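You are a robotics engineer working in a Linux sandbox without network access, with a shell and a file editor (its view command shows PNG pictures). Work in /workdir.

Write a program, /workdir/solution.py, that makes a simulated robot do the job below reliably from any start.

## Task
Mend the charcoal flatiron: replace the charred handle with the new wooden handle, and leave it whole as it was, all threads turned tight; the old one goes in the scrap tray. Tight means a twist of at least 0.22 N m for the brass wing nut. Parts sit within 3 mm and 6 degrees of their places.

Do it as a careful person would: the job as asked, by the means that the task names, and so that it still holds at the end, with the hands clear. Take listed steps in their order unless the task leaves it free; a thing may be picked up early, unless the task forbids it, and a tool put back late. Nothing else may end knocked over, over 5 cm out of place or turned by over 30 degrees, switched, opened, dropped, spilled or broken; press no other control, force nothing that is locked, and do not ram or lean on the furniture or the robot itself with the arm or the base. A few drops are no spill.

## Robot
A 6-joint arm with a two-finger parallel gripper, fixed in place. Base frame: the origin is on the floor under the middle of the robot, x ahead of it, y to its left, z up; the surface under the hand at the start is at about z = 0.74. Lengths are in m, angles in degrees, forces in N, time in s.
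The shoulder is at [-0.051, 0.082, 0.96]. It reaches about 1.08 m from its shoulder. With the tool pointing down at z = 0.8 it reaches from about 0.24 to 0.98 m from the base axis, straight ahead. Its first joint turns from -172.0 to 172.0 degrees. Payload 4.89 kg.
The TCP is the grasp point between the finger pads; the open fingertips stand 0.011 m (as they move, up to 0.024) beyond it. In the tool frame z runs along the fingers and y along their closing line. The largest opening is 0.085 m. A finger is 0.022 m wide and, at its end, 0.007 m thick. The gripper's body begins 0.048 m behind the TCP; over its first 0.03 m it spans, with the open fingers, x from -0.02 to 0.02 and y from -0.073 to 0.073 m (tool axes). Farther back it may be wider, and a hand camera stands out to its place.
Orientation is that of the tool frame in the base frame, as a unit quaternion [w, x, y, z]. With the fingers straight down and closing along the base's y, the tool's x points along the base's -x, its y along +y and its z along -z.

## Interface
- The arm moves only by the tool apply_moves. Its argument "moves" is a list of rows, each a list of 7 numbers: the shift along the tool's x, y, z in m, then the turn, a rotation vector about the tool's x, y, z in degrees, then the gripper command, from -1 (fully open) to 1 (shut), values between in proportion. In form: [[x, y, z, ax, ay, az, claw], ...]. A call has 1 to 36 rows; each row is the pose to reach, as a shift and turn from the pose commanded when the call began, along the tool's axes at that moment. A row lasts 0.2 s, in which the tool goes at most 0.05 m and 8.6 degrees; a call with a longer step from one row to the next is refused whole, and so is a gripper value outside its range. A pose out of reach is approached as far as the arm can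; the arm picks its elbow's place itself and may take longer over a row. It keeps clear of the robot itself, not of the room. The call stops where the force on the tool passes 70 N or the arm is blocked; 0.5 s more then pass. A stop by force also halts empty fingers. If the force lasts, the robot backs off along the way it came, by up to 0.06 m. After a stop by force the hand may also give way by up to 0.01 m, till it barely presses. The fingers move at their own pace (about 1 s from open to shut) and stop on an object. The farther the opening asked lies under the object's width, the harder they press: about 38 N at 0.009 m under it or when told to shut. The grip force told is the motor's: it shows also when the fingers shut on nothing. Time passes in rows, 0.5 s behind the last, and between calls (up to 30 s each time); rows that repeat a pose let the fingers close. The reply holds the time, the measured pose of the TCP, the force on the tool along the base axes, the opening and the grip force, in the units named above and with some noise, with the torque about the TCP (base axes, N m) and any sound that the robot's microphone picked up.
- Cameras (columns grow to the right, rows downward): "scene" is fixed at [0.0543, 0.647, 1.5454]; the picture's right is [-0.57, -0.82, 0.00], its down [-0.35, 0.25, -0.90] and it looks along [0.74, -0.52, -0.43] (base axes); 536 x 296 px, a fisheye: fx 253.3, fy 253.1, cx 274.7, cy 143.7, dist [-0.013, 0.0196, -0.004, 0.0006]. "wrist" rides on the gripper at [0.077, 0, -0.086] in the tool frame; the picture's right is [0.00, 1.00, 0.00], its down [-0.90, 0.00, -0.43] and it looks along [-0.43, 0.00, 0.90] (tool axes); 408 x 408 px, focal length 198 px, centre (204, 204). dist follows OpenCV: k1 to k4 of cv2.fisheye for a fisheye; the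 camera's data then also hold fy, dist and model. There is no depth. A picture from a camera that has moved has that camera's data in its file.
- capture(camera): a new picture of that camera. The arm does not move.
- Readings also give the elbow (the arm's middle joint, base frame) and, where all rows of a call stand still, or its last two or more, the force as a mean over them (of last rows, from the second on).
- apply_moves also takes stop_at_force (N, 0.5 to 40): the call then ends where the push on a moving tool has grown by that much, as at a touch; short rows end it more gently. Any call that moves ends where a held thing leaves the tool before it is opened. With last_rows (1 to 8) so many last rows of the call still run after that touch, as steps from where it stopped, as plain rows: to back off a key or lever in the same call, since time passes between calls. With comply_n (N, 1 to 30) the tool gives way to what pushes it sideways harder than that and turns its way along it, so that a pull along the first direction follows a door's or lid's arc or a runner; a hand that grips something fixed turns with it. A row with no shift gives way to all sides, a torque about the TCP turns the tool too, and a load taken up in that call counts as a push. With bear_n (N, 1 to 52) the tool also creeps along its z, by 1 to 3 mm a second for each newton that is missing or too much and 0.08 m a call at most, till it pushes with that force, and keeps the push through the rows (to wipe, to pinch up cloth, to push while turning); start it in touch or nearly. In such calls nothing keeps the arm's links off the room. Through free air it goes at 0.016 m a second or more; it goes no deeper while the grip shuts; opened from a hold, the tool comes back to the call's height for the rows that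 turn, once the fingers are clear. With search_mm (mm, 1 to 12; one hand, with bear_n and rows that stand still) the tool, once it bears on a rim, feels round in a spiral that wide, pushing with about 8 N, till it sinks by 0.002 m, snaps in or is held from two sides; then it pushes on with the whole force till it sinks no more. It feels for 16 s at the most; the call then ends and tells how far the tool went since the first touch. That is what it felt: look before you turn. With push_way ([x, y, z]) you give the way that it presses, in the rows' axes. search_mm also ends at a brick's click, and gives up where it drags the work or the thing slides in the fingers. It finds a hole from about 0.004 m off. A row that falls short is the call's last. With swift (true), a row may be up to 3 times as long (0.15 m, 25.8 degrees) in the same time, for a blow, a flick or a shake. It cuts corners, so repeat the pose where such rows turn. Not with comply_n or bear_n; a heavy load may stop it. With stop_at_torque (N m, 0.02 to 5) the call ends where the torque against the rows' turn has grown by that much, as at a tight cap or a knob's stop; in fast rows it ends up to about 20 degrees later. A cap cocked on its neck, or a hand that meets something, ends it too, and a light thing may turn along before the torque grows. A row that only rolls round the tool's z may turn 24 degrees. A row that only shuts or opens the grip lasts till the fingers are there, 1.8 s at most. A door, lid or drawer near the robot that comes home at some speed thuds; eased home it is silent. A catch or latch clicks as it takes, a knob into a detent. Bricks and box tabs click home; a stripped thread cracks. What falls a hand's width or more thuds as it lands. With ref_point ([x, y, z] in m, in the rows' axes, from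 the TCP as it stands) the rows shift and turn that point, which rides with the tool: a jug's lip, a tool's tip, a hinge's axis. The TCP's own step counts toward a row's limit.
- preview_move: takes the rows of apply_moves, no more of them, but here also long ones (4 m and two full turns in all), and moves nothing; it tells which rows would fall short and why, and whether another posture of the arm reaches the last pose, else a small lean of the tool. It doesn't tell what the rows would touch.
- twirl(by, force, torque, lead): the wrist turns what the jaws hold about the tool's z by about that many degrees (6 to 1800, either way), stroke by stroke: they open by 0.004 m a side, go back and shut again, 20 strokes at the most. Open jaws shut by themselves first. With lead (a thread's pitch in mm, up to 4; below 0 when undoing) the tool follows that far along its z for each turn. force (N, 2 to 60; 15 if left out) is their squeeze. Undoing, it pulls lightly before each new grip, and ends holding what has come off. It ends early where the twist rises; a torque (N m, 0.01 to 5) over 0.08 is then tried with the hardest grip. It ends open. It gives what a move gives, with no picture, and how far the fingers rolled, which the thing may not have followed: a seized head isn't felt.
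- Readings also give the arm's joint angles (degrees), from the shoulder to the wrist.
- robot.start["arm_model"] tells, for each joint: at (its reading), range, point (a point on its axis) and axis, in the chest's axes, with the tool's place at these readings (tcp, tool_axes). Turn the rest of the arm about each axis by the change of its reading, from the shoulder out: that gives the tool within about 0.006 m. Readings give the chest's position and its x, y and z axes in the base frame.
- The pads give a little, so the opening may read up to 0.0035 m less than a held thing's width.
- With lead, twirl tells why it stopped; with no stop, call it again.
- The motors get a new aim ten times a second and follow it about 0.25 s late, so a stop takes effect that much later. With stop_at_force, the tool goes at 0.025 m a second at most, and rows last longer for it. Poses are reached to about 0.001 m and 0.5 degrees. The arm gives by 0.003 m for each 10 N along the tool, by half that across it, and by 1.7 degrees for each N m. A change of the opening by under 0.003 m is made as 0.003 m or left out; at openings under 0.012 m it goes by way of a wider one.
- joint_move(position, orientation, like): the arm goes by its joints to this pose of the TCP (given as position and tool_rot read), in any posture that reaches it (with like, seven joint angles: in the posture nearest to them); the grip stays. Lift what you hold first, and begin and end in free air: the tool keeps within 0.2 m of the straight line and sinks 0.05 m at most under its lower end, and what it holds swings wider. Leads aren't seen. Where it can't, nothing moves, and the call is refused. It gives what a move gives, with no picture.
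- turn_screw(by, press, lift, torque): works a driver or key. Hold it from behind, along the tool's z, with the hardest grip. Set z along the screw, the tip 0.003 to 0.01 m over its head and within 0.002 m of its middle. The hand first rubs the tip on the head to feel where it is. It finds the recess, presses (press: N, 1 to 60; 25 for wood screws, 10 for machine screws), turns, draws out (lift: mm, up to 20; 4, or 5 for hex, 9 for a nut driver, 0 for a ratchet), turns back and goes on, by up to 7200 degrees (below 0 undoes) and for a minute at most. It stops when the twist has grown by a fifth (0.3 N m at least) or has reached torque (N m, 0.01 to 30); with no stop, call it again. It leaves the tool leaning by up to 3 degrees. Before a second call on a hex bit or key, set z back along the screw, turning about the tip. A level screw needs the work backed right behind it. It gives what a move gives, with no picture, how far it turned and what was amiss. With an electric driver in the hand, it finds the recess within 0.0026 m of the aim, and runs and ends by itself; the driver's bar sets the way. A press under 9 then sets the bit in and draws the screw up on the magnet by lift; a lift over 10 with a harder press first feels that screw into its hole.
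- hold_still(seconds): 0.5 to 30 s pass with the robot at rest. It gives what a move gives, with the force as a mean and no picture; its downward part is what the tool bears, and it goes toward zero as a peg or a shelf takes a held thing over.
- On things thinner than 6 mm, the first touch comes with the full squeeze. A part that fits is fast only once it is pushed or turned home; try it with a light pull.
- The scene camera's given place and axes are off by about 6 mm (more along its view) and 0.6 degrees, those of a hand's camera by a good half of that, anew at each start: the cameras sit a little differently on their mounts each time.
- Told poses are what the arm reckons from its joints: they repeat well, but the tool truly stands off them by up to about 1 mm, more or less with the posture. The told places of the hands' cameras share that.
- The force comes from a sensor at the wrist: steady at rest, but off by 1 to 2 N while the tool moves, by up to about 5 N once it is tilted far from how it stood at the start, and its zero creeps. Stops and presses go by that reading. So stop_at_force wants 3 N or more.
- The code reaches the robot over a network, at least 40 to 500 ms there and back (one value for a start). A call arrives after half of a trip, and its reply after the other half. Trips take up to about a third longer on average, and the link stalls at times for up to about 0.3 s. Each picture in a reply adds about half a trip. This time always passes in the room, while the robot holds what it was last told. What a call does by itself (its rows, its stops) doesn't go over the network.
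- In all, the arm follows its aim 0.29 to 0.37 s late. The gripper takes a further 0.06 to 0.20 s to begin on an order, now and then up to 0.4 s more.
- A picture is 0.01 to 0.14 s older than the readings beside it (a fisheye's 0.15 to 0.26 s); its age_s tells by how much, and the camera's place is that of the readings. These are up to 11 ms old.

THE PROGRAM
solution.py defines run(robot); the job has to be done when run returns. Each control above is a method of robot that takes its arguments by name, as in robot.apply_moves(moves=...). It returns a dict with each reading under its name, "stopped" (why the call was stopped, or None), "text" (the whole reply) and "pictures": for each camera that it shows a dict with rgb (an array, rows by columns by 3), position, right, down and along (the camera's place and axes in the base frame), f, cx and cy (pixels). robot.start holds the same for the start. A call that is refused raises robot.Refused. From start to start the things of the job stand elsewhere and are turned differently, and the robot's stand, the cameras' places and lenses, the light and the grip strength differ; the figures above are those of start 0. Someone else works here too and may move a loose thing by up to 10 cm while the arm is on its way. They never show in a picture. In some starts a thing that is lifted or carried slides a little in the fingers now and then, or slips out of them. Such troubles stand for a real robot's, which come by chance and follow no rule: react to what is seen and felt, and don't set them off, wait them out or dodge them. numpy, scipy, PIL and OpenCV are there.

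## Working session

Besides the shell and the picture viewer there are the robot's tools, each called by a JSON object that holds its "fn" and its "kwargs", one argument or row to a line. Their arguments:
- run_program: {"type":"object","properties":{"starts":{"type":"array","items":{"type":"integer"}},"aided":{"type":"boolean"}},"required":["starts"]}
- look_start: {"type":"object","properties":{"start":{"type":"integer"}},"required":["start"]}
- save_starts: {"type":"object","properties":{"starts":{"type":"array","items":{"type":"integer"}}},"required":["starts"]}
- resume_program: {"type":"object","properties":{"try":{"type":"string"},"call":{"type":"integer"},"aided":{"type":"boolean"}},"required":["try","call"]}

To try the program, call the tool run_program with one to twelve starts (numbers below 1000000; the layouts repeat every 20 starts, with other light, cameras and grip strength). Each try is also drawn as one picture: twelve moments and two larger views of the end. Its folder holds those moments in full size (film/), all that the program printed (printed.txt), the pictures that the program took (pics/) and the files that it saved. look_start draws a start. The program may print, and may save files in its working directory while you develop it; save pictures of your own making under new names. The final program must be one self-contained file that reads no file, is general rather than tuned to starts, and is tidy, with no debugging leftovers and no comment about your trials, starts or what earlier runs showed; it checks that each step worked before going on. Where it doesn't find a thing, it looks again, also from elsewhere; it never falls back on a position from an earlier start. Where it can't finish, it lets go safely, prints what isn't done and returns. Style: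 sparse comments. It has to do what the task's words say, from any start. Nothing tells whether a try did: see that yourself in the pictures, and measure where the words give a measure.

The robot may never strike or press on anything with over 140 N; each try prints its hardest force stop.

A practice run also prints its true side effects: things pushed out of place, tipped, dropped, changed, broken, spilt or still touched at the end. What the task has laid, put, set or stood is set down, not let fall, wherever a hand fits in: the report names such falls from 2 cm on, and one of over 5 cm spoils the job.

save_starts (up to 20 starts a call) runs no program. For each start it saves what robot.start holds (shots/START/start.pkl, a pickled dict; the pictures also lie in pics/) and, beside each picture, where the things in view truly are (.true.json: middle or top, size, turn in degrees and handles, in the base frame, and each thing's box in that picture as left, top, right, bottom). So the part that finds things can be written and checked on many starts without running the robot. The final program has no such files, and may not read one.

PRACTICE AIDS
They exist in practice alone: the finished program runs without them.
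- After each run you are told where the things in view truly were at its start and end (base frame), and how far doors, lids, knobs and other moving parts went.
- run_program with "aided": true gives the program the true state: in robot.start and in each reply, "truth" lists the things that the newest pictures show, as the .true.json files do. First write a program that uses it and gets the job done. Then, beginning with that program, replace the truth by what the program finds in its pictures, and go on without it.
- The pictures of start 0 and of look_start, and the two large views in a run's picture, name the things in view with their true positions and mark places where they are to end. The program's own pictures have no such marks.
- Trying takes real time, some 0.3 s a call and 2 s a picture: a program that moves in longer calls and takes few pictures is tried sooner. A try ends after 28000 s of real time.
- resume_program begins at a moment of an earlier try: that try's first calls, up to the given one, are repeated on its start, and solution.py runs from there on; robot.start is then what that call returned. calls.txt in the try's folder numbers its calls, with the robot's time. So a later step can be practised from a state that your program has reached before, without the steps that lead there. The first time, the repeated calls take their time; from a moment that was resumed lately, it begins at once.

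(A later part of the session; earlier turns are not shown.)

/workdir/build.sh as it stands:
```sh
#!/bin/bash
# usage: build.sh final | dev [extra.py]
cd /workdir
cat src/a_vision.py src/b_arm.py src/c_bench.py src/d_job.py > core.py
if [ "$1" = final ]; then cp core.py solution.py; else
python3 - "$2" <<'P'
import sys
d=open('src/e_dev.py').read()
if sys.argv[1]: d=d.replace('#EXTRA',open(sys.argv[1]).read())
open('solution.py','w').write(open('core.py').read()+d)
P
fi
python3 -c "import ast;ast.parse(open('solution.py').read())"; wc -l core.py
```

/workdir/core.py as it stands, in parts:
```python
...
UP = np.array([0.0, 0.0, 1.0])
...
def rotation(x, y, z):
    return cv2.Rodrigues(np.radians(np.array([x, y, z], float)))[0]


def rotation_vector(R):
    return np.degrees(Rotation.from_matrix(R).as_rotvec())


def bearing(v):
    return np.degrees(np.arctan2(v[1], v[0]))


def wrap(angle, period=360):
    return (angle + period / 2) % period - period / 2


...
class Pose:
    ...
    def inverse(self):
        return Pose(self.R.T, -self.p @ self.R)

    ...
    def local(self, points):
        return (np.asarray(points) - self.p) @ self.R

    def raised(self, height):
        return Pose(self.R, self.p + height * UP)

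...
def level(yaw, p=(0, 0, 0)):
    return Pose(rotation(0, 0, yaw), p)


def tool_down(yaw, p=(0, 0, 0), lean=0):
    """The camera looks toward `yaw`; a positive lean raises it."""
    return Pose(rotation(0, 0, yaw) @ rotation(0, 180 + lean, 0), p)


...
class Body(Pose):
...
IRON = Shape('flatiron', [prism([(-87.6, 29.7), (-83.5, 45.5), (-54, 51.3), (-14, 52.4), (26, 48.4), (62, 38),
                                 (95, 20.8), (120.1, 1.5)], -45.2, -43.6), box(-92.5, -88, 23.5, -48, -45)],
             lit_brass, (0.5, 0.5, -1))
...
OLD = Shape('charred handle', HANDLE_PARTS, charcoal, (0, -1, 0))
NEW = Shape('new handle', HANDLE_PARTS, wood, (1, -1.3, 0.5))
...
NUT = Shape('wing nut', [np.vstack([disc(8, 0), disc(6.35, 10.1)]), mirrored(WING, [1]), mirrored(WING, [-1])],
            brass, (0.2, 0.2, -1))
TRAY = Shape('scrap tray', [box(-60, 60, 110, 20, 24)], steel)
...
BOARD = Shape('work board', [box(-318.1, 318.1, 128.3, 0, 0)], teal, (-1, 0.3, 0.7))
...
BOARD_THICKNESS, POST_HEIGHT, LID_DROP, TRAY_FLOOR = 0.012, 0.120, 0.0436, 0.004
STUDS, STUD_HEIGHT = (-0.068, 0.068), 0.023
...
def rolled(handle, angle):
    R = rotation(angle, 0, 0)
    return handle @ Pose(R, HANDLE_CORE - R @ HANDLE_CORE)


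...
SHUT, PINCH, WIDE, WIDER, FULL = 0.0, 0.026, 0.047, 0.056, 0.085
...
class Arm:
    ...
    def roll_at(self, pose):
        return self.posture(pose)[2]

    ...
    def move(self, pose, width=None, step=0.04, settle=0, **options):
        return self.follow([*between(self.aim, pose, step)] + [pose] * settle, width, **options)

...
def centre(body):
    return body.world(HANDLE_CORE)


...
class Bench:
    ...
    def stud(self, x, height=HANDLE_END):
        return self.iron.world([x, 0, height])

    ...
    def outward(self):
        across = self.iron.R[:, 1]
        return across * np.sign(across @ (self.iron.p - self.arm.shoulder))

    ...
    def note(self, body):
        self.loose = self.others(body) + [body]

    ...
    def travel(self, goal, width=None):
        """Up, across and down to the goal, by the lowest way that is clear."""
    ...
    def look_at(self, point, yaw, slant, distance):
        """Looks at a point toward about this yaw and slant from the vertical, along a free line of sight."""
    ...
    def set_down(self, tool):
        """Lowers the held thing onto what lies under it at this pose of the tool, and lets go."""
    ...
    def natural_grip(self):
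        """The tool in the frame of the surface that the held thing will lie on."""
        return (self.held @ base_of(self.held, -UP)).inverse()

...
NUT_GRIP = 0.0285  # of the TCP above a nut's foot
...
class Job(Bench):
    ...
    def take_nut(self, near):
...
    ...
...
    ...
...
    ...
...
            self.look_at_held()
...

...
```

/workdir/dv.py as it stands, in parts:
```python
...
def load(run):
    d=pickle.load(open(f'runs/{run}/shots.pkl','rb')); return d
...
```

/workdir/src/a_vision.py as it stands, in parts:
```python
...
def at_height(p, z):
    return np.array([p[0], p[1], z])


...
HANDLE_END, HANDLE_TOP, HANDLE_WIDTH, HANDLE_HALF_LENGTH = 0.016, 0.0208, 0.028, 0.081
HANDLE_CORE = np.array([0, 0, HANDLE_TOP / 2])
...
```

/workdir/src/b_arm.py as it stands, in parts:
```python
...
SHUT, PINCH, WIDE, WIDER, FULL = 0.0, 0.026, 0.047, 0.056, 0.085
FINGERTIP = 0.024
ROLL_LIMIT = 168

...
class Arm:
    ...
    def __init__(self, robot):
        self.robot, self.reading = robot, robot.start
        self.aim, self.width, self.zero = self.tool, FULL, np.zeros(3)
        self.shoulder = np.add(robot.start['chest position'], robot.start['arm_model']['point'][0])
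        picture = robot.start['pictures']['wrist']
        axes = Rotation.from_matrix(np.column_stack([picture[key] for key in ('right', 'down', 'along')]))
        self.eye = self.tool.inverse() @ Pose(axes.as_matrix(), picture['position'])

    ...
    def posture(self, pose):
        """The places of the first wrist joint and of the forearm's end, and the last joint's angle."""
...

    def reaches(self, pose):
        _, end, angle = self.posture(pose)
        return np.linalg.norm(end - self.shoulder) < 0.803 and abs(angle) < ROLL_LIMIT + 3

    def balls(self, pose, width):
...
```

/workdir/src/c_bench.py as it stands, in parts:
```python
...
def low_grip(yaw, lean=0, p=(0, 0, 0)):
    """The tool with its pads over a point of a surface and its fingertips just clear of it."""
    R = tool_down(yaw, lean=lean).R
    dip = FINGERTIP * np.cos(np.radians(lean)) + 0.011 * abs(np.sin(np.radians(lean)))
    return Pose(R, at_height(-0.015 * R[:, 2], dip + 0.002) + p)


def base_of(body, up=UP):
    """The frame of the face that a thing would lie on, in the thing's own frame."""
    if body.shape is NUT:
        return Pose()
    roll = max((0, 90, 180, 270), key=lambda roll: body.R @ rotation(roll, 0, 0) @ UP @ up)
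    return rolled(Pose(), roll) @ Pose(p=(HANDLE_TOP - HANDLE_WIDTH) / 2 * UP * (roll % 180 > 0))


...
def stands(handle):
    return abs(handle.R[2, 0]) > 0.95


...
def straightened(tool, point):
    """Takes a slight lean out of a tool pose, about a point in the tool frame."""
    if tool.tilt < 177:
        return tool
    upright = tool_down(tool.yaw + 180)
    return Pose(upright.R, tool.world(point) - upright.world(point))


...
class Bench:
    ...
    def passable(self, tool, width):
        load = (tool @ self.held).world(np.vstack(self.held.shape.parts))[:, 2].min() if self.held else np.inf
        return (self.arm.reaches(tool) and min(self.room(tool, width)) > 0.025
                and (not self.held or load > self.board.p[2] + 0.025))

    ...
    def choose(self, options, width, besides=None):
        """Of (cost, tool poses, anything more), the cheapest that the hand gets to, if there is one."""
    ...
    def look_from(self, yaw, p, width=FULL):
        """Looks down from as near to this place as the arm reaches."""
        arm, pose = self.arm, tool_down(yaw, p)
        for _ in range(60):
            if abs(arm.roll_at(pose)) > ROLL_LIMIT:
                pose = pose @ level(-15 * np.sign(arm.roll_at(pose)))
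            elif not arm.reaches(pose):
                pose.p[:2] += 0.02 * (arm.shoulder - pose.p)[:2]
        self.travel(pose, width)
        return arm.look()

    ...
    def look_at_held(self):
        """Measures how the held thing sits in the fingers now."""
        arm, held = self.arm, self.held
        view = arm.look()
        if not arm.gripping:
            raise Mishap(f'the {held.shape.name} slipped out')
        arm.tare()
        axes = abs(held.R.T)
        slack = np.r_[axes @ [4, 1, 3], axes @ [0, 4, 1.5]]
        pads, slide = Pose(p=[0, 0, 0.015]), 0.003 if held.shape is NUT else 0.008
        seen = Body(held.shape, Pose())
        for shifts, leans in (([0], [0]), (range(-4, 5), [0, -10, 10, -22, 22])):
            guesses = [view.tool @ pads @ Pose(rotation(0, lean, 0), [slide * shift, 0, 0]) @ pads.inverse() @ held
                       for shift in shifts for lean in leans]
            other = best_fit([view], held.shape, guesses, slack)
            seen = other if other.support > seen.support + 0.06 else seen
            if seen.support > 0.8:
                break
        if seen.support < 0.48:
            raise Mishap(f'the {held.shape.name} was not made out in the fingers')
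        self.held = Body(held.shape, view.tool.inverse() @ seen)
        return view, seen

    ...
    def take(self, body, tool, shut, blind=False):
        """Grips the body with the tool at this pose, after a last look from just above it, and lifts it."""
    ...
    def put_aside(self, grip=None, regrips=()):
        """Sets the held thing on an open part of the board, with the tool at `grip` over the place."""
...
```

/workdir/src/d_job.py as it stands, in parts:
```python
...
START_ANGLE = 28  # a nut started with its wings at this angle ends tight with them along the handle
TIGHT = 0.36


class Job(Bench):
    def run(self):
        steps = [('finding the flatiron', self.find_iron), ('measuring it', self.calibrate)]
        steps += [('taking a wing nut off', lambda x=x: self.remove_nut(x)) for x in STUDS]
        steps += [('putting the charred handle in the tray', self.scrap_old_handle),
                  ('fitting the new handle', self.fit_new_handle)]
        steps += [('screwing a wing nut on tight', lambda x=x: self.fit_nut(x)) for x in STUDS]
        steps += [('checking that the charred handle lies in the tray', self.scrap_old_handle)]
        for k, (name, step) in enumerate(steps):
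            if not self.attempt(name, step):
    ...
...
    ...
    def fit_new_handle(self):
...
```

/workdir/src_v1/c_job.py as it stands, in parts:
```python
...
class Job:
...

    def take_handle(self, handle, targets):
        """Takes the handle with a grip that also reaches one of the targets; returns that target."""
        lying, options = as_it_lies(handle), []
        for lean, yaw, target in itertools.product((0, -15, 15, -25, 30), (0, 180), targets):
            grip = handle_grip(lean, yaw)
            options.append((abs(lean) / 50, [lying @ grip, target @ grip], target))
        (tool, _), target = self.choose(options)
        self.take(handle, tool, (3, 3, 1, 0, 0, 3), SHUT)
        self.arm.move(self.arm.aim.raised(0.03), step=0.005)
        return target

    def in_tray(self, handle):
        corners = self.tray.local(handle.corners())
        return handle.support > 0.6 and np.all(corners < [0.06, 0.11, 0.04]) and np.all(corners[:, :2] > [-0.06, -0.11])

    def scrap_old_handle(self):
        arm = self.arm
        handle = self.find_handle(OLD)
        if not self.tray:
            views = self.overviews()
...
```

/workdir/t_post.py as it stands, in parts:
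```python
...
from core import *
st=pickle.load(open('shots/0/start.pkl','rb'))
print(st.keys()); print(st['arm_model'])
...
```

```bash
                print('Not done:', '; '.join(name for name, _ in steps[k:]))
                return
        print('The flatiron is mended.')

    def attempt(self, name, step):
        """Repeats a step, each time from an empty hand, till it reports its end."""
        mishaps = 0
        for _ in range(24):
            try:
                if step():
                    return True
            except (Mishap, self.arm.robot.Refused) as mishap:
                print(f'While {name}: {mishap}')
                self.withdraw()
                if (mishaps := mishaps + 1) == 10:
                    break
        return False

    # ------------------------------------------------------------ the wing nuts

    def stroke(self, nut, sense, most, by_hub=False, pull=0.0):
        """Grips the nut anew and turns it; sense 1 tightens. Returns the nut's new pose and the angle."""
        arm = self.arm
        back = arm.aim.yaw - nut.yaw - (0 if by_hub else 90)
        start = wrap(sense * (arm.wrist + back) + ROLL_LIMIT - 90, 180) - ROLL_LIMIT + 90
        back, angle = sense * start - arm.wrist, min(most, ROLL_LIMIT - start)
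        end, shut = back + sense * angle, SHUT if by_hub else PINCH
        x, y, z = arm.aim.local(nut.p + NUT_GRIP * UP)
        rows = [[0, 0, 0, 0, 0, 0, WIDE], [x, y, z, 0, 0, 0, WIDE]]
        rows += [[x, y, z, 0, 0, a, WIDE] for a in [*roll_steps(0, back), back]]
        rows += [[x, y, z, 0, 0, back, shut], [x, y, z - pull, 0, 0, back, shut]]
        rows += [[x, y, z - pull, 0, 0, a, shut] for a in [*roll_steps(back, end), end, end, end]]
        arm.run(rows)
        recentred = nut.p + at_height(np.clip(arm.force, -6, 6) * 0.08 * MM, -sense * angle / 360 * PITCH)
        return level(nut.yaw - sense * angle, recentred), angle

    def wings_held(self):
        return self.arm.gripping and self.arm.opening > 0.0335

    def let_go_and_look(self, x):
        self.arm.jaws(WIDE)
        self.arm.move(Pose(self.arm.aim.R, self.stud(x, 0.06)))
        view = self.arm.look()
        self.arm.tare()
        self.track_iron(view)
        nut = self.nut_on(x, view)
        if not nut:
            raise Mishap('the wing nut was not made out on its stud')
        return nut

    def remove_nut(self, x):
        arm = self.arm
        self.survey()
        nut = self.look_at_stud(x)
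        if not nut:
            return not self.nut_on(x, self.look_from(self.iron.yaw, self.stud(x, 0.07), WIDE))
        self.stroke(nut, -1, WING_LAG + 40, by_hub=True)
        nut = self.let_go_and_look(x)
        for _ in range(2 * THREAD_TURNS + 6):
            nut, _ = self.stroke(nut, -1, 180, pull=2 * MM)
            if not self.wings_held():
                raise Mishap('the fingers slid off the wings')
            if not arm.bear(-2, 4.5 * MM):
                break
            arm.move(Pose(arm.aim.R, nut.p + NUT_GRIP * UP))
        else:
            raise Mishap('the wing nut does not come off')
        if arm.move(arm.aim.raised(0.015), step=2 * MM, stop_at_force=8) and arm.force[2] < -4:
            raise Mishap('the wing nut is still on its thread')
        self.held = Body(NUT, tool_down(90, NUT_GRIP * UP).inverse())
        arm.move(arm.aim.raised(0.015))
        self.look_at_held()
        self.put_aside()
        return True

    def find_nut(self, near):
        """Looks closely at each brass spot in turn, the nearest first, and at the iron's lid."""
        tried = []
        for k, view in enumerate(self.overviews()):
            spots = [body for body in self.loose if body.shape is NUT] + list(self.detect(view, NUT))
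            for rough in sorted(spots, key=lambda nut: apart(nut.p, near)):
                if all(apart(rough.p, p) > 0.02 for p in tried):
                    tried.append(rough.p)
                    nut = self.examine_nut(rough)
                    if nut and (nut.support > 0.6 or self.board.covers(nut.p, -0.03)):
                        return nut
            if k % 3 == 0 and (nut := self.nut_on_lid()):
                return nut
        raise Mishap('no loose wing nut is in sight')

    def take_nut(self, near):
        """Takes an upright nut by its wings, or else brings one nearer to lying that way; tells which it did."""
        nut = self.find_nut(near)
        if nut.support > 0.6 and nut.tilt < 45:
            options = [(0, [nut @ tool_down(yaw, NUT_GRIP * UP)]) for yaw in (90, -90)]
            if best := self.choose(options, WIDE, nut):
                self.take(nut, best[0][0], PINCH)
                return True
        elif nut.support > 0.6:
            tips = self.floor_at(nut.world([0, 0, 0.010])) - 2 * MM * UP
            if best := self.choose([(0, [low_grip(bearing(-nut.R[:, 2]), -12, tips)])], WIDE, nut):
                self.take(nut, best[0][0], PINCH)
                self.put_aside(low_grip(0, 62))
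                return False
        self.free_nut(nut)
        return False

    def free_nut(self, nut):
        """Grips a nut any way that the fingers fit, and sets it down in the open."""
        middle = nut.world([0, 0, 0.007])
        lid = self.iron.p[2] - LID_DROP
        spot = at_height(middle, lid) if middle[2] > lid else self.floor_at(middle)
        options = [(abs(lean) / 100 + 30 * abs(aside), [level(yaw, spot) @ low_grip(0, lean, [aside, 0, 0])])
                   for yaw, lean, aside in product(range(0, 360, 15), (0, 20, -20, 40, 60), (0, -0.006, 0.006))]
        if not (best := self.choose(options, WIDER, nut)):
            raise Mishap('the fingers do not fit round the wing nut')
        self.take(Body(NUT, Pose(p=spot)), best[0][0], SHUT, blind=True)
        self.put_aside()

    def start_nut(self, x):
        """Sets the held nut on the stud and turns it till the thread holds. Returns its pose and the angle."""
        arm = self.arm
        for _ in range(3):
            tool = level(self.iron.yaw + START_ANGLE, self.stud(x, STUD_HEIGHT)) @ self.held.inverse()
            wings = START_ANGLE + (0 if -ROLL_LIMIT < arm.roll_at(tool) < 180 - ROLL_LIMIT else 180)

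            def on_stud():
                nut = level(self.iron.yaw + wings, self.stud(x, STUD_HEIGHT))
                return straightened(nut @ self.held.inverse(), self.held.p)

            self.travel(on_stud().raised(0.012))
            view, seen = self.look_at_held()
            self.track_iron(view, [seen])
            if seen.tilt > 12 or abs(self.held.p[0]) > 0.006 or not self.wings_held():
                raise Mishap('the wing nut sits askew in the fingers')
            arm.move(on_stud().raised(0.005))
            if not arm.touch(0.012, force=3, step=MM):
                raise Mishap('the stud was not felt under the wing nut')
            angle, axis, start = min(150, ROLL_LIMIT - arm.wrist), self.stud(x), arm.aim
            arc = [start.inverse() @ level(-a, axis) @ Pose(start.R, start.p - axis)
                   for a in [*np.linspace(0, angle, 20)[1:], angle, angle]]
            arm.run([[*step.p, *rotation_vector(step.R), PINCH] for step in arc])
            pressed = arm.aim
            if arm.bear(-2.5, 7.5 * MM):
                arm.move(pressed.raised(MM))
                self.held = None
                return level(self.iron.yaw + wings - angle, self.stud(x, STUD_HEIGHT - 1.4 * MM)), angle
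        raise Mishap('the thread does not catch')

    def tighten(self, x):
        """Turns the nut by its hub till it is tight, and on to where the wings lie along the handle if that is near."""
        arm = self.arm
        for _ in range(2 * THREAD_TURNS + 4):
            nut = self.let_go_and_look(x)
            self.stroke(nut, 1, 10, by_hub=True)
            while arm.gripping and arm.wrist < ROLL_LIMIT - 3:
                to_line = (arm.aim.yaw + WING_LAG - self.iron.yaw) % 180
                if arm.twist > TIGHT and (arm.twist > 0.75 or not 2 < to_line < 25):
                    return
                step = 20 if arm.twist < 0.12 else np.clip(to_line, 2, 7)
                arm.roll(min(step, ROLL_LIMIT - arm.wrist), settle=2)
        raise Mishap('the wing nut does not get tight')

    def fit_nut(self, x):
        arm = self.arm
        self.survey()
        nut = self.look_at_stud(x)
        if nut and nut.p[2] > self.stud(x)[2] + 4 * MM:
            self.remove_nut(x)
            return False
        if not nut:
            if not self.take_nut(self.stud(x)):
                return False
            nut, turned = self.start_nut(x)
            while (left := 360 * THREAD_TURNS - 40 - turned) > 30:
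                nut, angle = self.stroke(nut, 1, min(180, left))
                turned += angle
                if not self.wings_held() or arm.twist > 0.15:
                    break
        self.tighten(x)
        if abs(self.let_go_and_look(x).p[2] - self.stud(x)[2]) > 2.5 * MM:
            raise Mishap('the wing nut is not down on the handle')
        return True

    # ------------------------------------------------------------ the handles

    def take_handle(self, handle, targets, leans=(0, -15, 15, -25, 30)):
        """Takes the handle for one of the targets and returns that; or else only moves it into the open."""
        lying, options = handle if stands(handle) else handle @ base_of(handle), []
        for yaw, shift, lift in product((0, 180), (0, -0.025, 0.025, -0.06, 0.06), (0, 0.002, 0.004)):
            for lean in [45] if stands(handle) else {*leans, 0, -15, 15, 30}:
                grip = low_grip(yaw, lean, [shift, 0, lift])
                tool, cost = straightened(lying @ grip, [0, 0, 0.015]), abs(lean) / 50 + 20 * abs(shift) + 100 * lift
                if tool.tilt > 125:
                    options.append((cost + 3, [tool], False))
                    if abs(shift) < 0.03 and lean in leans:
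                        options += [(cost, [tool] + [target @ grip] * bool(target), target) for target in targets]
        if not (best := self.choose(options, WIDE, handle)):
            self.push_clear(handle)
            return False
        self.take(handle, best[0][0], SHUT)
        if best[1] is False:
            self.look_at_held()
            self.put_aside()
        return best[1]

    def push_clear(self, handle):
        """Pushes a handle along its length, out of a place where the fingers do not fit round it."""
        arm, options = self.arm, []
        for yaw, side, lean, way in product((0, 180), (90, -90), (0, 20, -20, 40), (0.04, 0.08, 0.12, 0.16)):
            track = level(handle.yaw + yaw, centre(handle))
            line = track.world(np.linspace(-0.02, way, 8)[:, None] * [1, 0, 0] - [HANDLE_HALF_LENGTH, 0, 0])
            height = max([self.floor_at(p)[2] for p in line] + [handle.corners()[:, 2].min()])
            tools = [level(track.yaw, at_height(p, height + MM)) @ low_grip(side, lean) for p in line]
            moved = track.world([[way, 0, 0], [way + HANDLE_HALF_LENGTH, 0, 0]])
            room = np.minimum(self.clearance(moved, handle), 0.08)
            if room.min() > 0.012:
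                options.append((way + abs(lean) / 200 - 10 * room[0] + (not self.board.covers(moved[0])), tools))
        if not (best := self.choose(options, SHUT, handle)):
            raise Mishap(f'the fingers do not fit round the {handle.shape.name}')
        first, *_, last = best[0]
        self.travel(first.backed(0.05), SHUT)
        arm.move(first, step=0.004, stop_at_force=6)
        if np.linalg.norm(arm.aim.p - first.p) < 0.008:
            arm.move(Pose(arm.aim.R, arm.aim.p + last.p - first.p), step=0.005, stop_at_force=8)
        arm.move(arm.aim.backed(0.05), step=0.012)

    def in_tray(self, handle):
        return self.tray.covers(handle.corners()) and handle.corners()[:, 2].max() < self.tray.p[2] + 0.04

    def scrap_old_handle(self):
        arm = self.arm
        handle = self.find_handle(OLD)
        if not self.tray:
            self.tray = next((tray for view in self.overviews() for tray in self.detect(view, TRAY, 0.45)), None)
            raise Mishap('the tray was not in sight')
        if self.in_tray(handle):
            self.overview()
            return True
        if self.seated(handle):
            handle = Body(OLD, self.iron)
        if target := self.take_handle(handle, [self.tray @ level(yaw, TRAY_FLOOR * UP) for yaw in (90, -90)]):
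            self.travel((target @ self.natural_grip()).raised(0.09))
            view, seen = self.look_at_held()
            tray = next(view.spots(TRAY, self.tray, (0.12, 0.12), 0.3, [seen, *self.bulk()]), None)
            if not tray:
                raise Mishap('the tray has moved')
            yaw, self.tray = target.yaw + wrap(tray.yaw + 90 - target.yaw, 180), tray
            self.set_down(level(yaw, tray.p + TRAY_FLOOR * UP) @ self.natural_grip())
        return False

    def stand_on_end(self, handle):
        """A handle that lies wrong is stood on its end, where it can be gripped from its top side."""
        if self.take_handle(handle, [None], leans=(-20, -30)) is None:
            self.look_at_held()
            upper_end = np.sign(self.held.R[0, 0])
            standing = Pose(rotation(0, -90 * upper_end, 0), HANDLE_HALF_LENGTH * UP) @ Pose(p=-HANDLE_CORE)
            self.put_aside(standing @ self.held.inverse(), [standing @ low_grip(0 if upper_end > 0 else 180, 45)])

    def fit_new_handle(self):
        arm = self.arm
        handle = self.find_handle(NEW)
        if self.seated(handle):
            return True
        if not stands(handle) and base_of(handle).tilt > 45:
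            self.stand_on_end(handle)
            return False
        target = self.take_handle(handle, [self.iron @ level(yaw) for yaw in (0, 180)])
        if not target:
            return False
        flip = level(wrap(target.yaw - self.iron.yaw))

        def on_posts():
            return straightened(self.iron @ flip @ self.held.inverse(), self.held.p)

        if abs(arm.opening - HANDLE_WIDTH) > 1.2 * MM:
            raise Mishap('the new handle sits askew in the fingers')
        for search in (False, True):
            self.travel(on_posts().raised(STUD_HEIGHT + 0.012))
            view, seen = self.look_at_held()
            self.track_iron(view, [seen])
            tool = on_posts()
            arm.move(tool.raised(STUD_HEIGHT + 0.005))
            arm.touch(STUD_HEIGHT + 0.01, force=5, step=2 * MM)
            if search and arm.tool.p[2] > tool.p[2] + 0.012:
                arm.run([[0, 0, 0, 0, 0, 0, SHUT]] * 4, bear_n=8, search_mm=3, push_way=list(-UP @ arm.aim.R))
                arm.aim = arm.tool
            elif 0.003 < arm.tool.p[2] - tool.p[2] < 0.015:
                arm.bear(10, 0.015)
            if arm.tool.p[2] < tool.p[2] + 0.005:
                break
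            arm.move(arm.aim.raised(0.025), step=0.005)
        else:
            raise Mishap('the new handle does not go over the studs')
        arm.move(Pose(arm.aim.R, at_height(arm.aim.p, arm.tool.p[2])))
        self.let_go()
        self.note(Body(NEW, self.iron))
        return False


def run(robot):
    Job(robot).run()
E
git mv 2>/dev/null; rm src/c_job.py; mv src/d_dev.py src/e_dev.py
sed -i 's#src/c_job.py#src/c_bench.py src/d_job.py#; s#src/d_dev.py#src/e_dev.py#' build.sh; ./build.sh dev
```

```text
1290 core.py
```

```bash
cd /workdir && cat > mock.py <<'E'
import pickle,time,sys
from core import *
import core
class Fake:
    class Refused(Exception): pass
    def __init__(s,n):
        s.start=pickle.load(open(f'shots/{n}/start.pkl','rb')); s.r=dict(s.start); s.arm=None; s.t=0
        w,x,y,z=s.r['tool_rot']; s.P=Pose(Rotation.from_quat([x,y,z,w]).as_matrix(),s.r['position']); s.verbose=False; s.width=.085
    def apply_moves(s,moves,**o):
        assert 1<=len(moves)<=36
        prev=Pose()
        for m in moves:
            q=Pose(rotation(*m[3:6]),m[:3]); d=prev.inverse()@q; rv=rotation_vector(d.R)
            assert np.linalg.norm(d.p)<=0.05 and (np.linalg.norm(rv)<=8.6 or np.linalg.norm(rv[:2])<1e-3),(d.p,rv)
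            prev=q
        s.P=s.P@prev; s.t+=0.2*len(moves)+.7
        x,y,z,w=Rotation.from_matrix(s.P.R).as_quat(); wd=(1-moves[-1][6])/2*.085
        s.r=dict(s.r,position=s.P.p.tolist(),tool_rot=[w,x,y,z],stopped=None,text='',opening=max(wd,.028),grip_force=30*(wd<.028))
        s.r['joint angles']=[0]*6+[s.arm.roll_at(s.P)]
        if s.verbose: print('   ',sys._getframe(4).f_code.co_name,len(moves),np.round(s.P.p*1000),'yaw %.0f lean %.0f j %.0f'%(wrap(s.P.yaw+180),180-s.P.tilt,s.r['joint angles'][-1]))
        return s.r
def job(n,iron,yaw):
    f=Fake(n); j=Job(f); f.arm=j.arm
    j.iron=Body(IRON,level(yaw,[*iron,.872])); j.board=Body(BOARD,j.iron@Pose(p=[0.006,0.01,-.12])); j.tray=Body(TRAY,j.iron@level(0,[-.229,.005,-.12]))
    j.arm.look=lambda:None; j.look_at_held=lambda:(None,None)
    def touch(depth,**k): j.arm.move(j.arm.aim.raised(-.03)); return True
    j.arm.touch=touch
    def bf(views,shape,guesses,*a,**k):
        b=Body(shape,list(guesses)[0]); b.support=1; return b
    core.best_fit=bf
    return j,f
if __name__=='__main__':
  for n,iron,yaw in ((0,(.426,.655),180),(7,(.476,.705),180),(5,(.326,.755),180),(6,(.645,.376),-90),(1,(.376,-.645),180)):
    j,f=job(n,iron,yaw); f.verbose=len(sys.argv)>1 and n==int(sys.argv[1])
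    def do(name,fn):
        t=time.time(); t0=f.t
        try: r=fn(); msg=''
        except Mishap as e: r=None; msg='MISHAP '+str(e); j.held=None
        print(n,name,'cpu %.1f sim %.0f'%(time.time()-t,f.t-t0),msg,[(b.shape.name[:3],np.round(j.iron.local(b.p)*1000).astype(int).tolist(),int(b.tilt)) for b in j.loose]); return r
    fl=lambda x,y,yaw=0: j.iron@level(yaw,[x,y,-.12])
    j.loose=[Body(OLD,j.iron),Body(NEW,fl(.25,0,40))]
    do('overview',j.overview)
    for x in STUDS:
        j.travel(tool_down(j.iron.yaw+60,j.stud(x,.07)),PINCH); j.held=Body(NUT,tool_down(90,NUT_GRIP*UP).inverse())
        do('nut aside',j.put_aside)
    t=do('take old',lambda:j.take_handle(Body(OLD,j.iron),[j.tray@level(y,TRAY_FLOOR*UP) for y in (90,-90)]))
    do('tray',lambda:(j.travel((t@j.natural_grip()).raised(.09)),j.set_down(t@j.natural_grip())))
    h=Body(NEW,rolled(fl(.25,0,40),180)); j.note(h)
    do('looks',lambda:[j.look_at(centre(h),bearing(j.outward())+s,45,.18) for s in(-60,60)])
    do('stand',lambda:j.stand_on_end(h)); h=j.loose[-1]
    do('looks',lambda:[j.look_at(centre(h),bearing(j.outward())+s,45,.18) for s in(-60,60)])
    do('lay',lambda:j.take_handle(h,[j.iron]))
    for side in (1,-1):
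        h=Body(NEW,fl(-.01,side*.07)); j.note(h); do('beside',lambda:j.take_handle(h,[j.iron]))
    h=Body(NEW,j.iron@level(0,[0,.03,-LID_DROP])); j.note(h); t=do('lid',lambda:j.take_handle(h,[j.iron]))
    if j.held: do('posts',lambda:j.travel((j.iron@j.held.inverse()).raised(.035))); j.held=None; j.note(Body(NEW,j.iron)); j.arm.move(j.arm.aim.raised(.05))
    for nm,p in (('wall',fl(0,.063)),('wall',fl(0,-.063)),('under',j.iron@Pose(p=[0,0,-LID_DROP])),('heel',fl(-.11,0))):
        j.loose=[b for b in j.loose if b.shape is not NUT]; do(nm,lambda:j.free_nut(Body(NUT,p)))
    nut=Body(NUT,fl(.2,0,30)@Pose(rotation(99,0,0),[0,.007,.0079])); nut.support=1; j.find_nut=lambda near:nut
    do('right',lambda:j.take_nut(None))
E
timeout 550 python3 mock.py 2>&1 | cut -c1-220
```

```text
0 overview cpu 0.0 sim 4  [('cha', [0, 0, 0], 0), ('new', [250, 0, -120], 0)]
0 nut aside cpu 0.4 sim 11  [('cha', [0, 0, 0], 0), ('new', [250, 0, -120], 0), ('win', [175, 110, -120], 0)]
Traceback (most recent call last):
  File "/workdir/mock.py", line 44, in <module>
    j.travel(tool_down(j.iron.yaw+60,j.stud(x,.07)),PINCH); j.held=Body(NUT,tool_down(90,NUT_GRIP*UP).inverse())
    ~~~~~~~~^^^^^^^^^^^^^^^^^^^^^^^^^^^^^^^^^^^^^^^^^^^^^^
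  File "/workdir/core.py", line 654, in travel
    raise Mishap('there is no clear way for the hand')
core.Mishap: there is no clear way for the hand
```

```bash
cd /workdir && python3 - <<'E'
import pickle
d=pickle.load(open('shots/0/start.pkl','rb'))
print(d['arm_model']['range'])
s=open('src/b_arm.py').read()
s=s.replace('''    def reaches(self, pose):
        _, end, angle = self.posture(pose)
        return np.linalg.norm(end - self.shoulder) < 0.803 and abs(angle) < ROLL_LIMIT + 3
''','''    def reaches(self, pose, spare=1.0):
        _, end, angle = self.posture(pose)
        return np.linalg.norm(end - self.shoulder) < 0.807 - 0.004 * spare and abs(angle) < ROLL_LIMIT + 4 - 6 * spare
''')
open('src/b_arm.py','w').write(s)
s=open('src/c_bench.py').read()
s=s.replace("return (self.arm.reaches(tool) and min(","return (self.arm.reaches(tool, spare=0) and min(")
s=s.replace("if abs(arm.roll_at(pose)) > ROLL_LIMIT:","if abs(arm.roll_at(pose)) > ROLL_LIMIT - 2:")
open('src/c_bench.py','w').write(s)
s=open('mock.py').read()
s=s.replace("j.iron.yaw+60,j.stud","bearing(j.outward())+50,j.stud")
open('mock.py','w').write(s)
E
./build.sh dev; timeout 550 python3 mock.py 2>&1 | sed "s/('cha', [^)]*), //" | cut -c1-200
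```

```text
[[-170.0, 170.0], [-95.0, 112.0], [0.0, 0.0], [2.0, 164.0], [-66.0, 273.0], [-170.0, 170.0], [-175.0, 175.0]]
1290 core.py
0 overview cpu 0.0 sim 4  [('new', [250, 0, -120], 0)]
0 nut aside cpu 0.4 sim 11  [('new', [250, 0, -120], 0), ('win', [175, 110, -120], 0)]
0 nut aside cpu 0.4 sim 11  [('new', [250, 0, -120], 0), ('win', [175, 110, -120], 0), ('win', [78, 110, -120], 0)]
0 take old cpu 0.1 sim 13  [('new', [250, 0, -120], 0), ('win', [175, 110, -120], 0), ('win', [78, 110, -120], 0)]
0 tray cpu 0.1 sim 18  [('new', [250, 0, -120], 0), ('win', [175, 110, -120], 0), ('win', [78, 110, -120], 0), ('cha', [-229, 5, -116], 0)]
0 looks cpu 0.2 sim 11  [('win', [175, 110, -120], 0), ('win', [78, 110, -120], 0), ('new', [250, 0, -99], 180)]
Traceback (most recent call last):
  File "/workdir/mock.py", line 50, in <module>
    do('stand',lambda:j.stand_on_end(h)); h=j.loose[-1]
    ~~^^^^^^^^^^^^^^^^^^^^^^^^^^^^^^^^^^
  File "/workdir/mock.py", line 37, in do
    try: r=fn(); msg=''
           ~~^^
  File "/workdir/mock.py", line 50, in <lambda>
    do('stand',lambda:j.stand_on_end(h)); h=j.loose[-1]
                      ~~~~~~~~~~~~~~^^^
  File "/workdir/core.py", line 1242, in stand_on_end
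    if self.take_handle(handle, [None], leans=(-20, -30)) is None:
       ~~~~~~~~~~~~~~~~^^^^^^^^^^^^^^^^^^^^^^^^^^^^^^^^^^
  File "/workdir/core.py", line 1185, in take_handle
    options += [(cost, [tool] + [target @ grip] * bool(target), target) for target in targets]
                                 ~~~~~~~^~~~~~
TypeError: unsupported operand type(s) for @: 'NoneType' and 'Pose'
```

```bash
cd /workdir && python3 - <<'E'
s=open('src/d_job.py').read()
a=s.index("    def take_handle(self"); b=s.index("    def push_clear(self")
s=s[:a]+'''    def take_handle(self, handle, targets):
        """Takes the handle for one of the targets and returns that, or else only moves it into the open."""
        options = [(cost, [tool, target @ grip], target) for target in targets
                   for cost, tool, grip in handle_grips(handle, (0, -15, 15, -25, 30))]
        if not (best := self.choose(options, WIDE, handle)):
            return self.free_handle(handle)
        self.take(handle, best[0][0], SHUT)
        return best[1]

    def free_handle(self, handle):
        """Lays a handle down in the open; one that stands is gripped from its top side, to lie upright."""
        grips = handle_grips(handle, [45] if stands(handle) else (0, -15, 15, 30), (0, -0.025, 0.025, -0.06, 0.06))
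        if not (best := self.choose([(cost, [tool]) for cost, tool, _ in grips], WIDE, handle)):
            return self.push_clear(handle)
        self.take(handle, best[0][0], SHUT)
        self.look_at_held()
        self.put_aside()

'''+s[b:]
a=s.index("    def stand_on_end(self"); b=s.index("    def fit_new_handle(self")
s=s[:a]+'''    def stand_on_end(self, handle):
        """A handle that lies wrong is stood on its end, where it can be gripped from its top side."""
        options = [(cost, [tool]) for cost, tool, _ in handle_grips(handle, (-20, -30))]
        if not (best := self.choose(options, WIDE, handle)):
            return self.free_handle(handle)
        self.take(handle, best[0][0], SHUT)
        self.look_at_held()
        upper_end = np.sign(self.held.R[0, 0])
        standing = Pose(rotation(0, -90 * upper_end, 0), HANDLE_HALF_LENGTH * UP) @ Pose(p=-HANDLE_CORE)
        self.put_aside(standing @ self.held.inverse(), [standing @ low_grip(0 if upper_end > 0 else 180, 45)])

'''+s[b:]
s=s.replace('''TIGHT = 0.36

''','''TIGHT = 0.36


def handle_grips(handle, leans, shifts=(0, -0.025, 0.025)):
    """Each grip's cost, the tool's pose, and that pose in the frame of the face opposite to the hand."""
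    base = handle if stands(handle) else handle @ base_of(handle)
    for yaw, lean, shift, lift in product((0, 180), leans, shifts, (0, 0.002, 0.004)):
        grip = low_grip(yaw, lean, [shift, 0, lift])
        if (base @ grip).tilt > 125:
            yield abs(lean) / 50 + 20 * abs(shift) + 100 * lift, straightened(base @ grip, PADS), grip

''')
open('src/d_job.py','w').write(s)
s=open('src/c_bench.py').read()
s=s.replace("at_height(-0.015 * R[:, 2], dip + 0.002)","at_height(-R @ PADS, dip + 0.002)")
s=s.replace("pads, slide = Pose(p=[0, 0, 0.015]),","pads, slide = Pose(p=PADS),")
open('src/c_bench.py','w').write(s)
s=open('src/b_arm.py').read()
s=s.replace("FINGERTIP = 0.024\n","FINGERTIP, PADS = 0.024, np.array([0, 0, 0.015])\n")
open('src/b_arm.py','w').write(s)
E
./build.sh dev; timeout 550 python3 mock.py 2>&1 | sed "s/('cha', [^)]*), //; s/('win', [^)]*), //g" | cut -c1-150 | grep -v "overview\|nut aside"
```

```text
1300 core.py
0 take old cpu 0.2 sim 13  [('new', [250, 0, -120], 0), ('win', [78, 110, -120], 0)]
0 tray cpu 0.2 sim 18  [('new', [250, 0, -120], 0), ('cha', [-229, 5, -116], 0)]
0 looks cpu 0.2 sim 11  [('new', [250, 0, -99], 180)]
0 stand cpu 0.8 sim 22  [('new', [257, 15, -39], 90)]
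0 looks cpu 0.3 sim 15  [('new', [257, 15, -39], 90)]
0 lay cpu 0.4 sim 28  [('new', [248, 10, -120], 0)]
0 beside cpu 1.5 sim 20  [('new', [-10, 70, -120], 0)]
0 beside cpu 0.8 sim 0 MISHAP the fingers do not fit round the new handle [('new', [-10, -70, -120], 0)]
0 lid cpu 0.1 sim 12  [('cha', [-229, 5, -116], 0)]
0 posts cpu 0.0 sim 4  [('cha', [-229, 5, -116], 0)]
0 wall cpu 0.7 sim 21  [('new', [0, 0, 0], 0), ('win', [151, 110, -120], 0)]
0 wall cpu 0.3 sim 0 MISHAP the fingers do not fit round the wing nut [('new', [0, 0, 0], 0)]
0 under cpu 0.6 sim 23  [('new', [0, 0, 0], 0), ('win', [151, 110, -120], 0)]
0 heel cpu 1.2 sim 29  [('new', [0, 0, 0], 0), ('win', [151, 110, -120], 0)]
0 right cpu 0.5 sim 25  [('new', [0, 0, 0], 0), ('win', [224, 10, -114], 24)]
7 take old cpu 0.1 sim 12  [('new', [250, 0, -120], 0), ('win', [78, 110, -120], 0)]
7 tray cpu 0.1 sim 0 MISHAP there is no clear way for the hand [('new', [250, 0, -120], 0), ('win', [78, 110, -120], 0)]
7 looks cpu 0.2 sim 12  [('new', [250, 0, -99], 180)]
7 stand cpu 0.7 sim 23  [('new', [305, 115, -39], 89)]
7 looks cpu 0.2 sim 15  [('new', [305, 115, -39], 89)]
7 lay cpu 0.4 sim 33  [('new', [296, 43, -120], 0)]
7 beside cpu 0.8 sim 21  [('new', [-10, 70, -120], 0)]
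7 beside cpu 0.5 sim 0 MISHAP the fingers do not fit round the new handle [('new', [-10, -70, -120], 0)]
7 lid cpu 0.1 sim 13  [('win', [78, 110, -120], 0)]
7 posts cpu 0.0 sim 4  [('win', [78, 110, -120], 0)]
7 wall cpu 0.7 sim 22  [('new', [0, 0, 0], 0), ('win', [151, 110, -120], 0)]
7 wall cpu 0.3 sim 0 MISHAP the fingers do not fit round the wing nut [('new', [0, 0, 0], 0)]
7 under cpu 0.6 sim 24  [('new', [0, 0, 0], 0), ('win', [151, 110, -120], 0)]
7 heel cpu 0.2 sim 0 MISHAP the fingers do not fit round the wing nut [('new', [0, 0, 0], 0)]
7 right cpu 0.4 sim 21  [('new', [0, 0, 0], 0), ('win', [224, 43, -114], 24)]
5 take old cpu 0.1 sim 12  [('new', [250, 0, -120], 0), ('win', [78, 110, -120], 0)]
5 tray cpu 0.6 sim 0 MISHAP there is no clear way for the hand [('new', [250, 0, -120], 0), ('win', [78, 110, -120], 0)]
5 looks cpu 0.2 sim 12  [('new', [250, 0, -99], 180)]
5 stand cpu 0.7 sim 22  [('new', [305, 115, -39], 89)]
5 looks cpu 0.2 sim 15  [('new', [305, 115, -39], 89)]
5 lay cpu 0.4 sim 25  [('new', [248, 10, -120], 0)]
5 beside cpu 1.0 sim 22  [('new', [-10, 70, -120], 0)]
5 beside cpu 0.5 sim 0 MISHAP the fingers do not fit round the new handle [('new', [-10, -70, -120], 0)]
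5 lid cpu 0.1 sim 13  [('win', [78, 110, -120], 0)]
5 posts cpu 0.0 sim 4  [('win', [78, 110, -120], 0)]
5 wall cpu 0.7 sim 22  [('new', [0, 0, 0], 0), ('win', [151, 110, -120], 0)]
5 wall cpu 0.3 sim 0 MISHAP the fingers do not fit round the wing nut [('new', [0, 0, 0], 0)]
5 under cpu 0.6 sim 24  [('new', [0, 0, 0], 0), ('win', [151, 110, -120], 0)]
5 heel cpu 0.9 sim 28  [('new', [0, 0, 0], 0), ('win', [151, 110, -120], 0)]
5 right cpu 0.4 sim 25  [('new', [0, 0, 0], 0), ('win', [224, 10, -114], 24)]
6 take old cpu 0.2 sim 13  [('new', [250, 0, -120], 0), ('win', [175, 110, -120], 0)]
6 tray cpu 0.1 sim 13  [('new', [250, 0, -120], 0), ('cha', [-229, 5, -116], 0)]
6 looks cpu 0.5 sim 10  [('new', [250, 0, -99], 180)]
6 stand cpu 0.5 sim 21  [('new', [257, 15, -39], 89)]
6 looks cpu 0.1 sim 9  [('new', [257, 15, -39], 89)]
6 lay cpu 0.4 sim 28  [('new', [223, -23, -120], 0)]
6 beside cpu 0.6 sim 0 MISHAP the fingers do not fit round the new handle [('new', [-10, 70, -120], 0)]
6 beside cpu 1.2 sim 21  [('new', [-10, -70, -120], 0)]
6 lid cpu 0.2 sim 14  [('cha', [-229, 5, -116], 0)]
6 posts cpu 0.0 sim 4  [('cha', [-229, 5, -116], 0)]
6 wall cpu 0.9 sim 29  [('new', [0, 0, 0], 0), ('win', [199, -90, -120], 0)]
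6 wall cpu 0.7 sim 24  [('new', [0, 0, 0], 0), ('win', [199, -90, -120], 0)]
6 under cpu 0.7 sim 24  [('new', [0, 0, 0], 0), ('win', [199, -90, -120], 0)]
6 heel cpu 1.2 sim 27  [('new', [0, 0, 0], 0), ('win', [199, -90, -120], 0)]
6 right cpu 0.5 sim 22  [('new', [0, 0, 0], 0), ('win', [296, -24, -114], 24)]
1 take old cpu 0.2 sim 13  [('new', [250, 0, -120], 0), ('win', [175, 110, -120], 0)]
1 tray cpu 0.1 sim 13  [('new', [250, 0, -120], 0), ('cha', [-229, 5, -116], 0)]
1 looks cpu 0.4 sim 10  [('new', [250, 0, -99], 180)]
1 stand cpu 0.5 sim 21  [('new', [257, 15, -39], 90)]
1 looks cpu 0.1 sim 9  [('new', [257, 15, -39], 90)]
1 lay cpu 0.5 sim 28  [('new', [224, -23, -120], 0)]
1 beside cpu 0.6 sim 0 MISHAP the fingers do not fit round the new handle [('new', [-10, 70, -120], 0)]
1 beside cpu 1.1 sim 21  [('new', [-10, -70, -120], 0)]
1 lid cpu 0.2 sim 14  [('cha', [-229, 5, -116], 0)]
1 posts cpu 0.0 sim 4  [('cha', [-229, 5, -116], 0)]
1 wall cpu 0.4 sim 0 MISHAP the fingers do not fit round the wing nut [('new', [0, 0, 0], 0)]
1 wall cpu 0.8 sim 22  [('new', [0, 0, 0], 0), ('win', [199, -90, -120], 0)]
1 under cpu 0.7 sim 24  [('new', [0, 0, 0], 0), ('win', [199, -90, -120], 0)]
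1 heel cpu 1.1 sim 28  [('new', [0, 0, 0], 0), ('win', [199, -90, -120], 0)]
1 right cpu 0.5 sim 25  [('new', [0, 0, 0], 0), ('win', [296, -24, -114], 25)]
```

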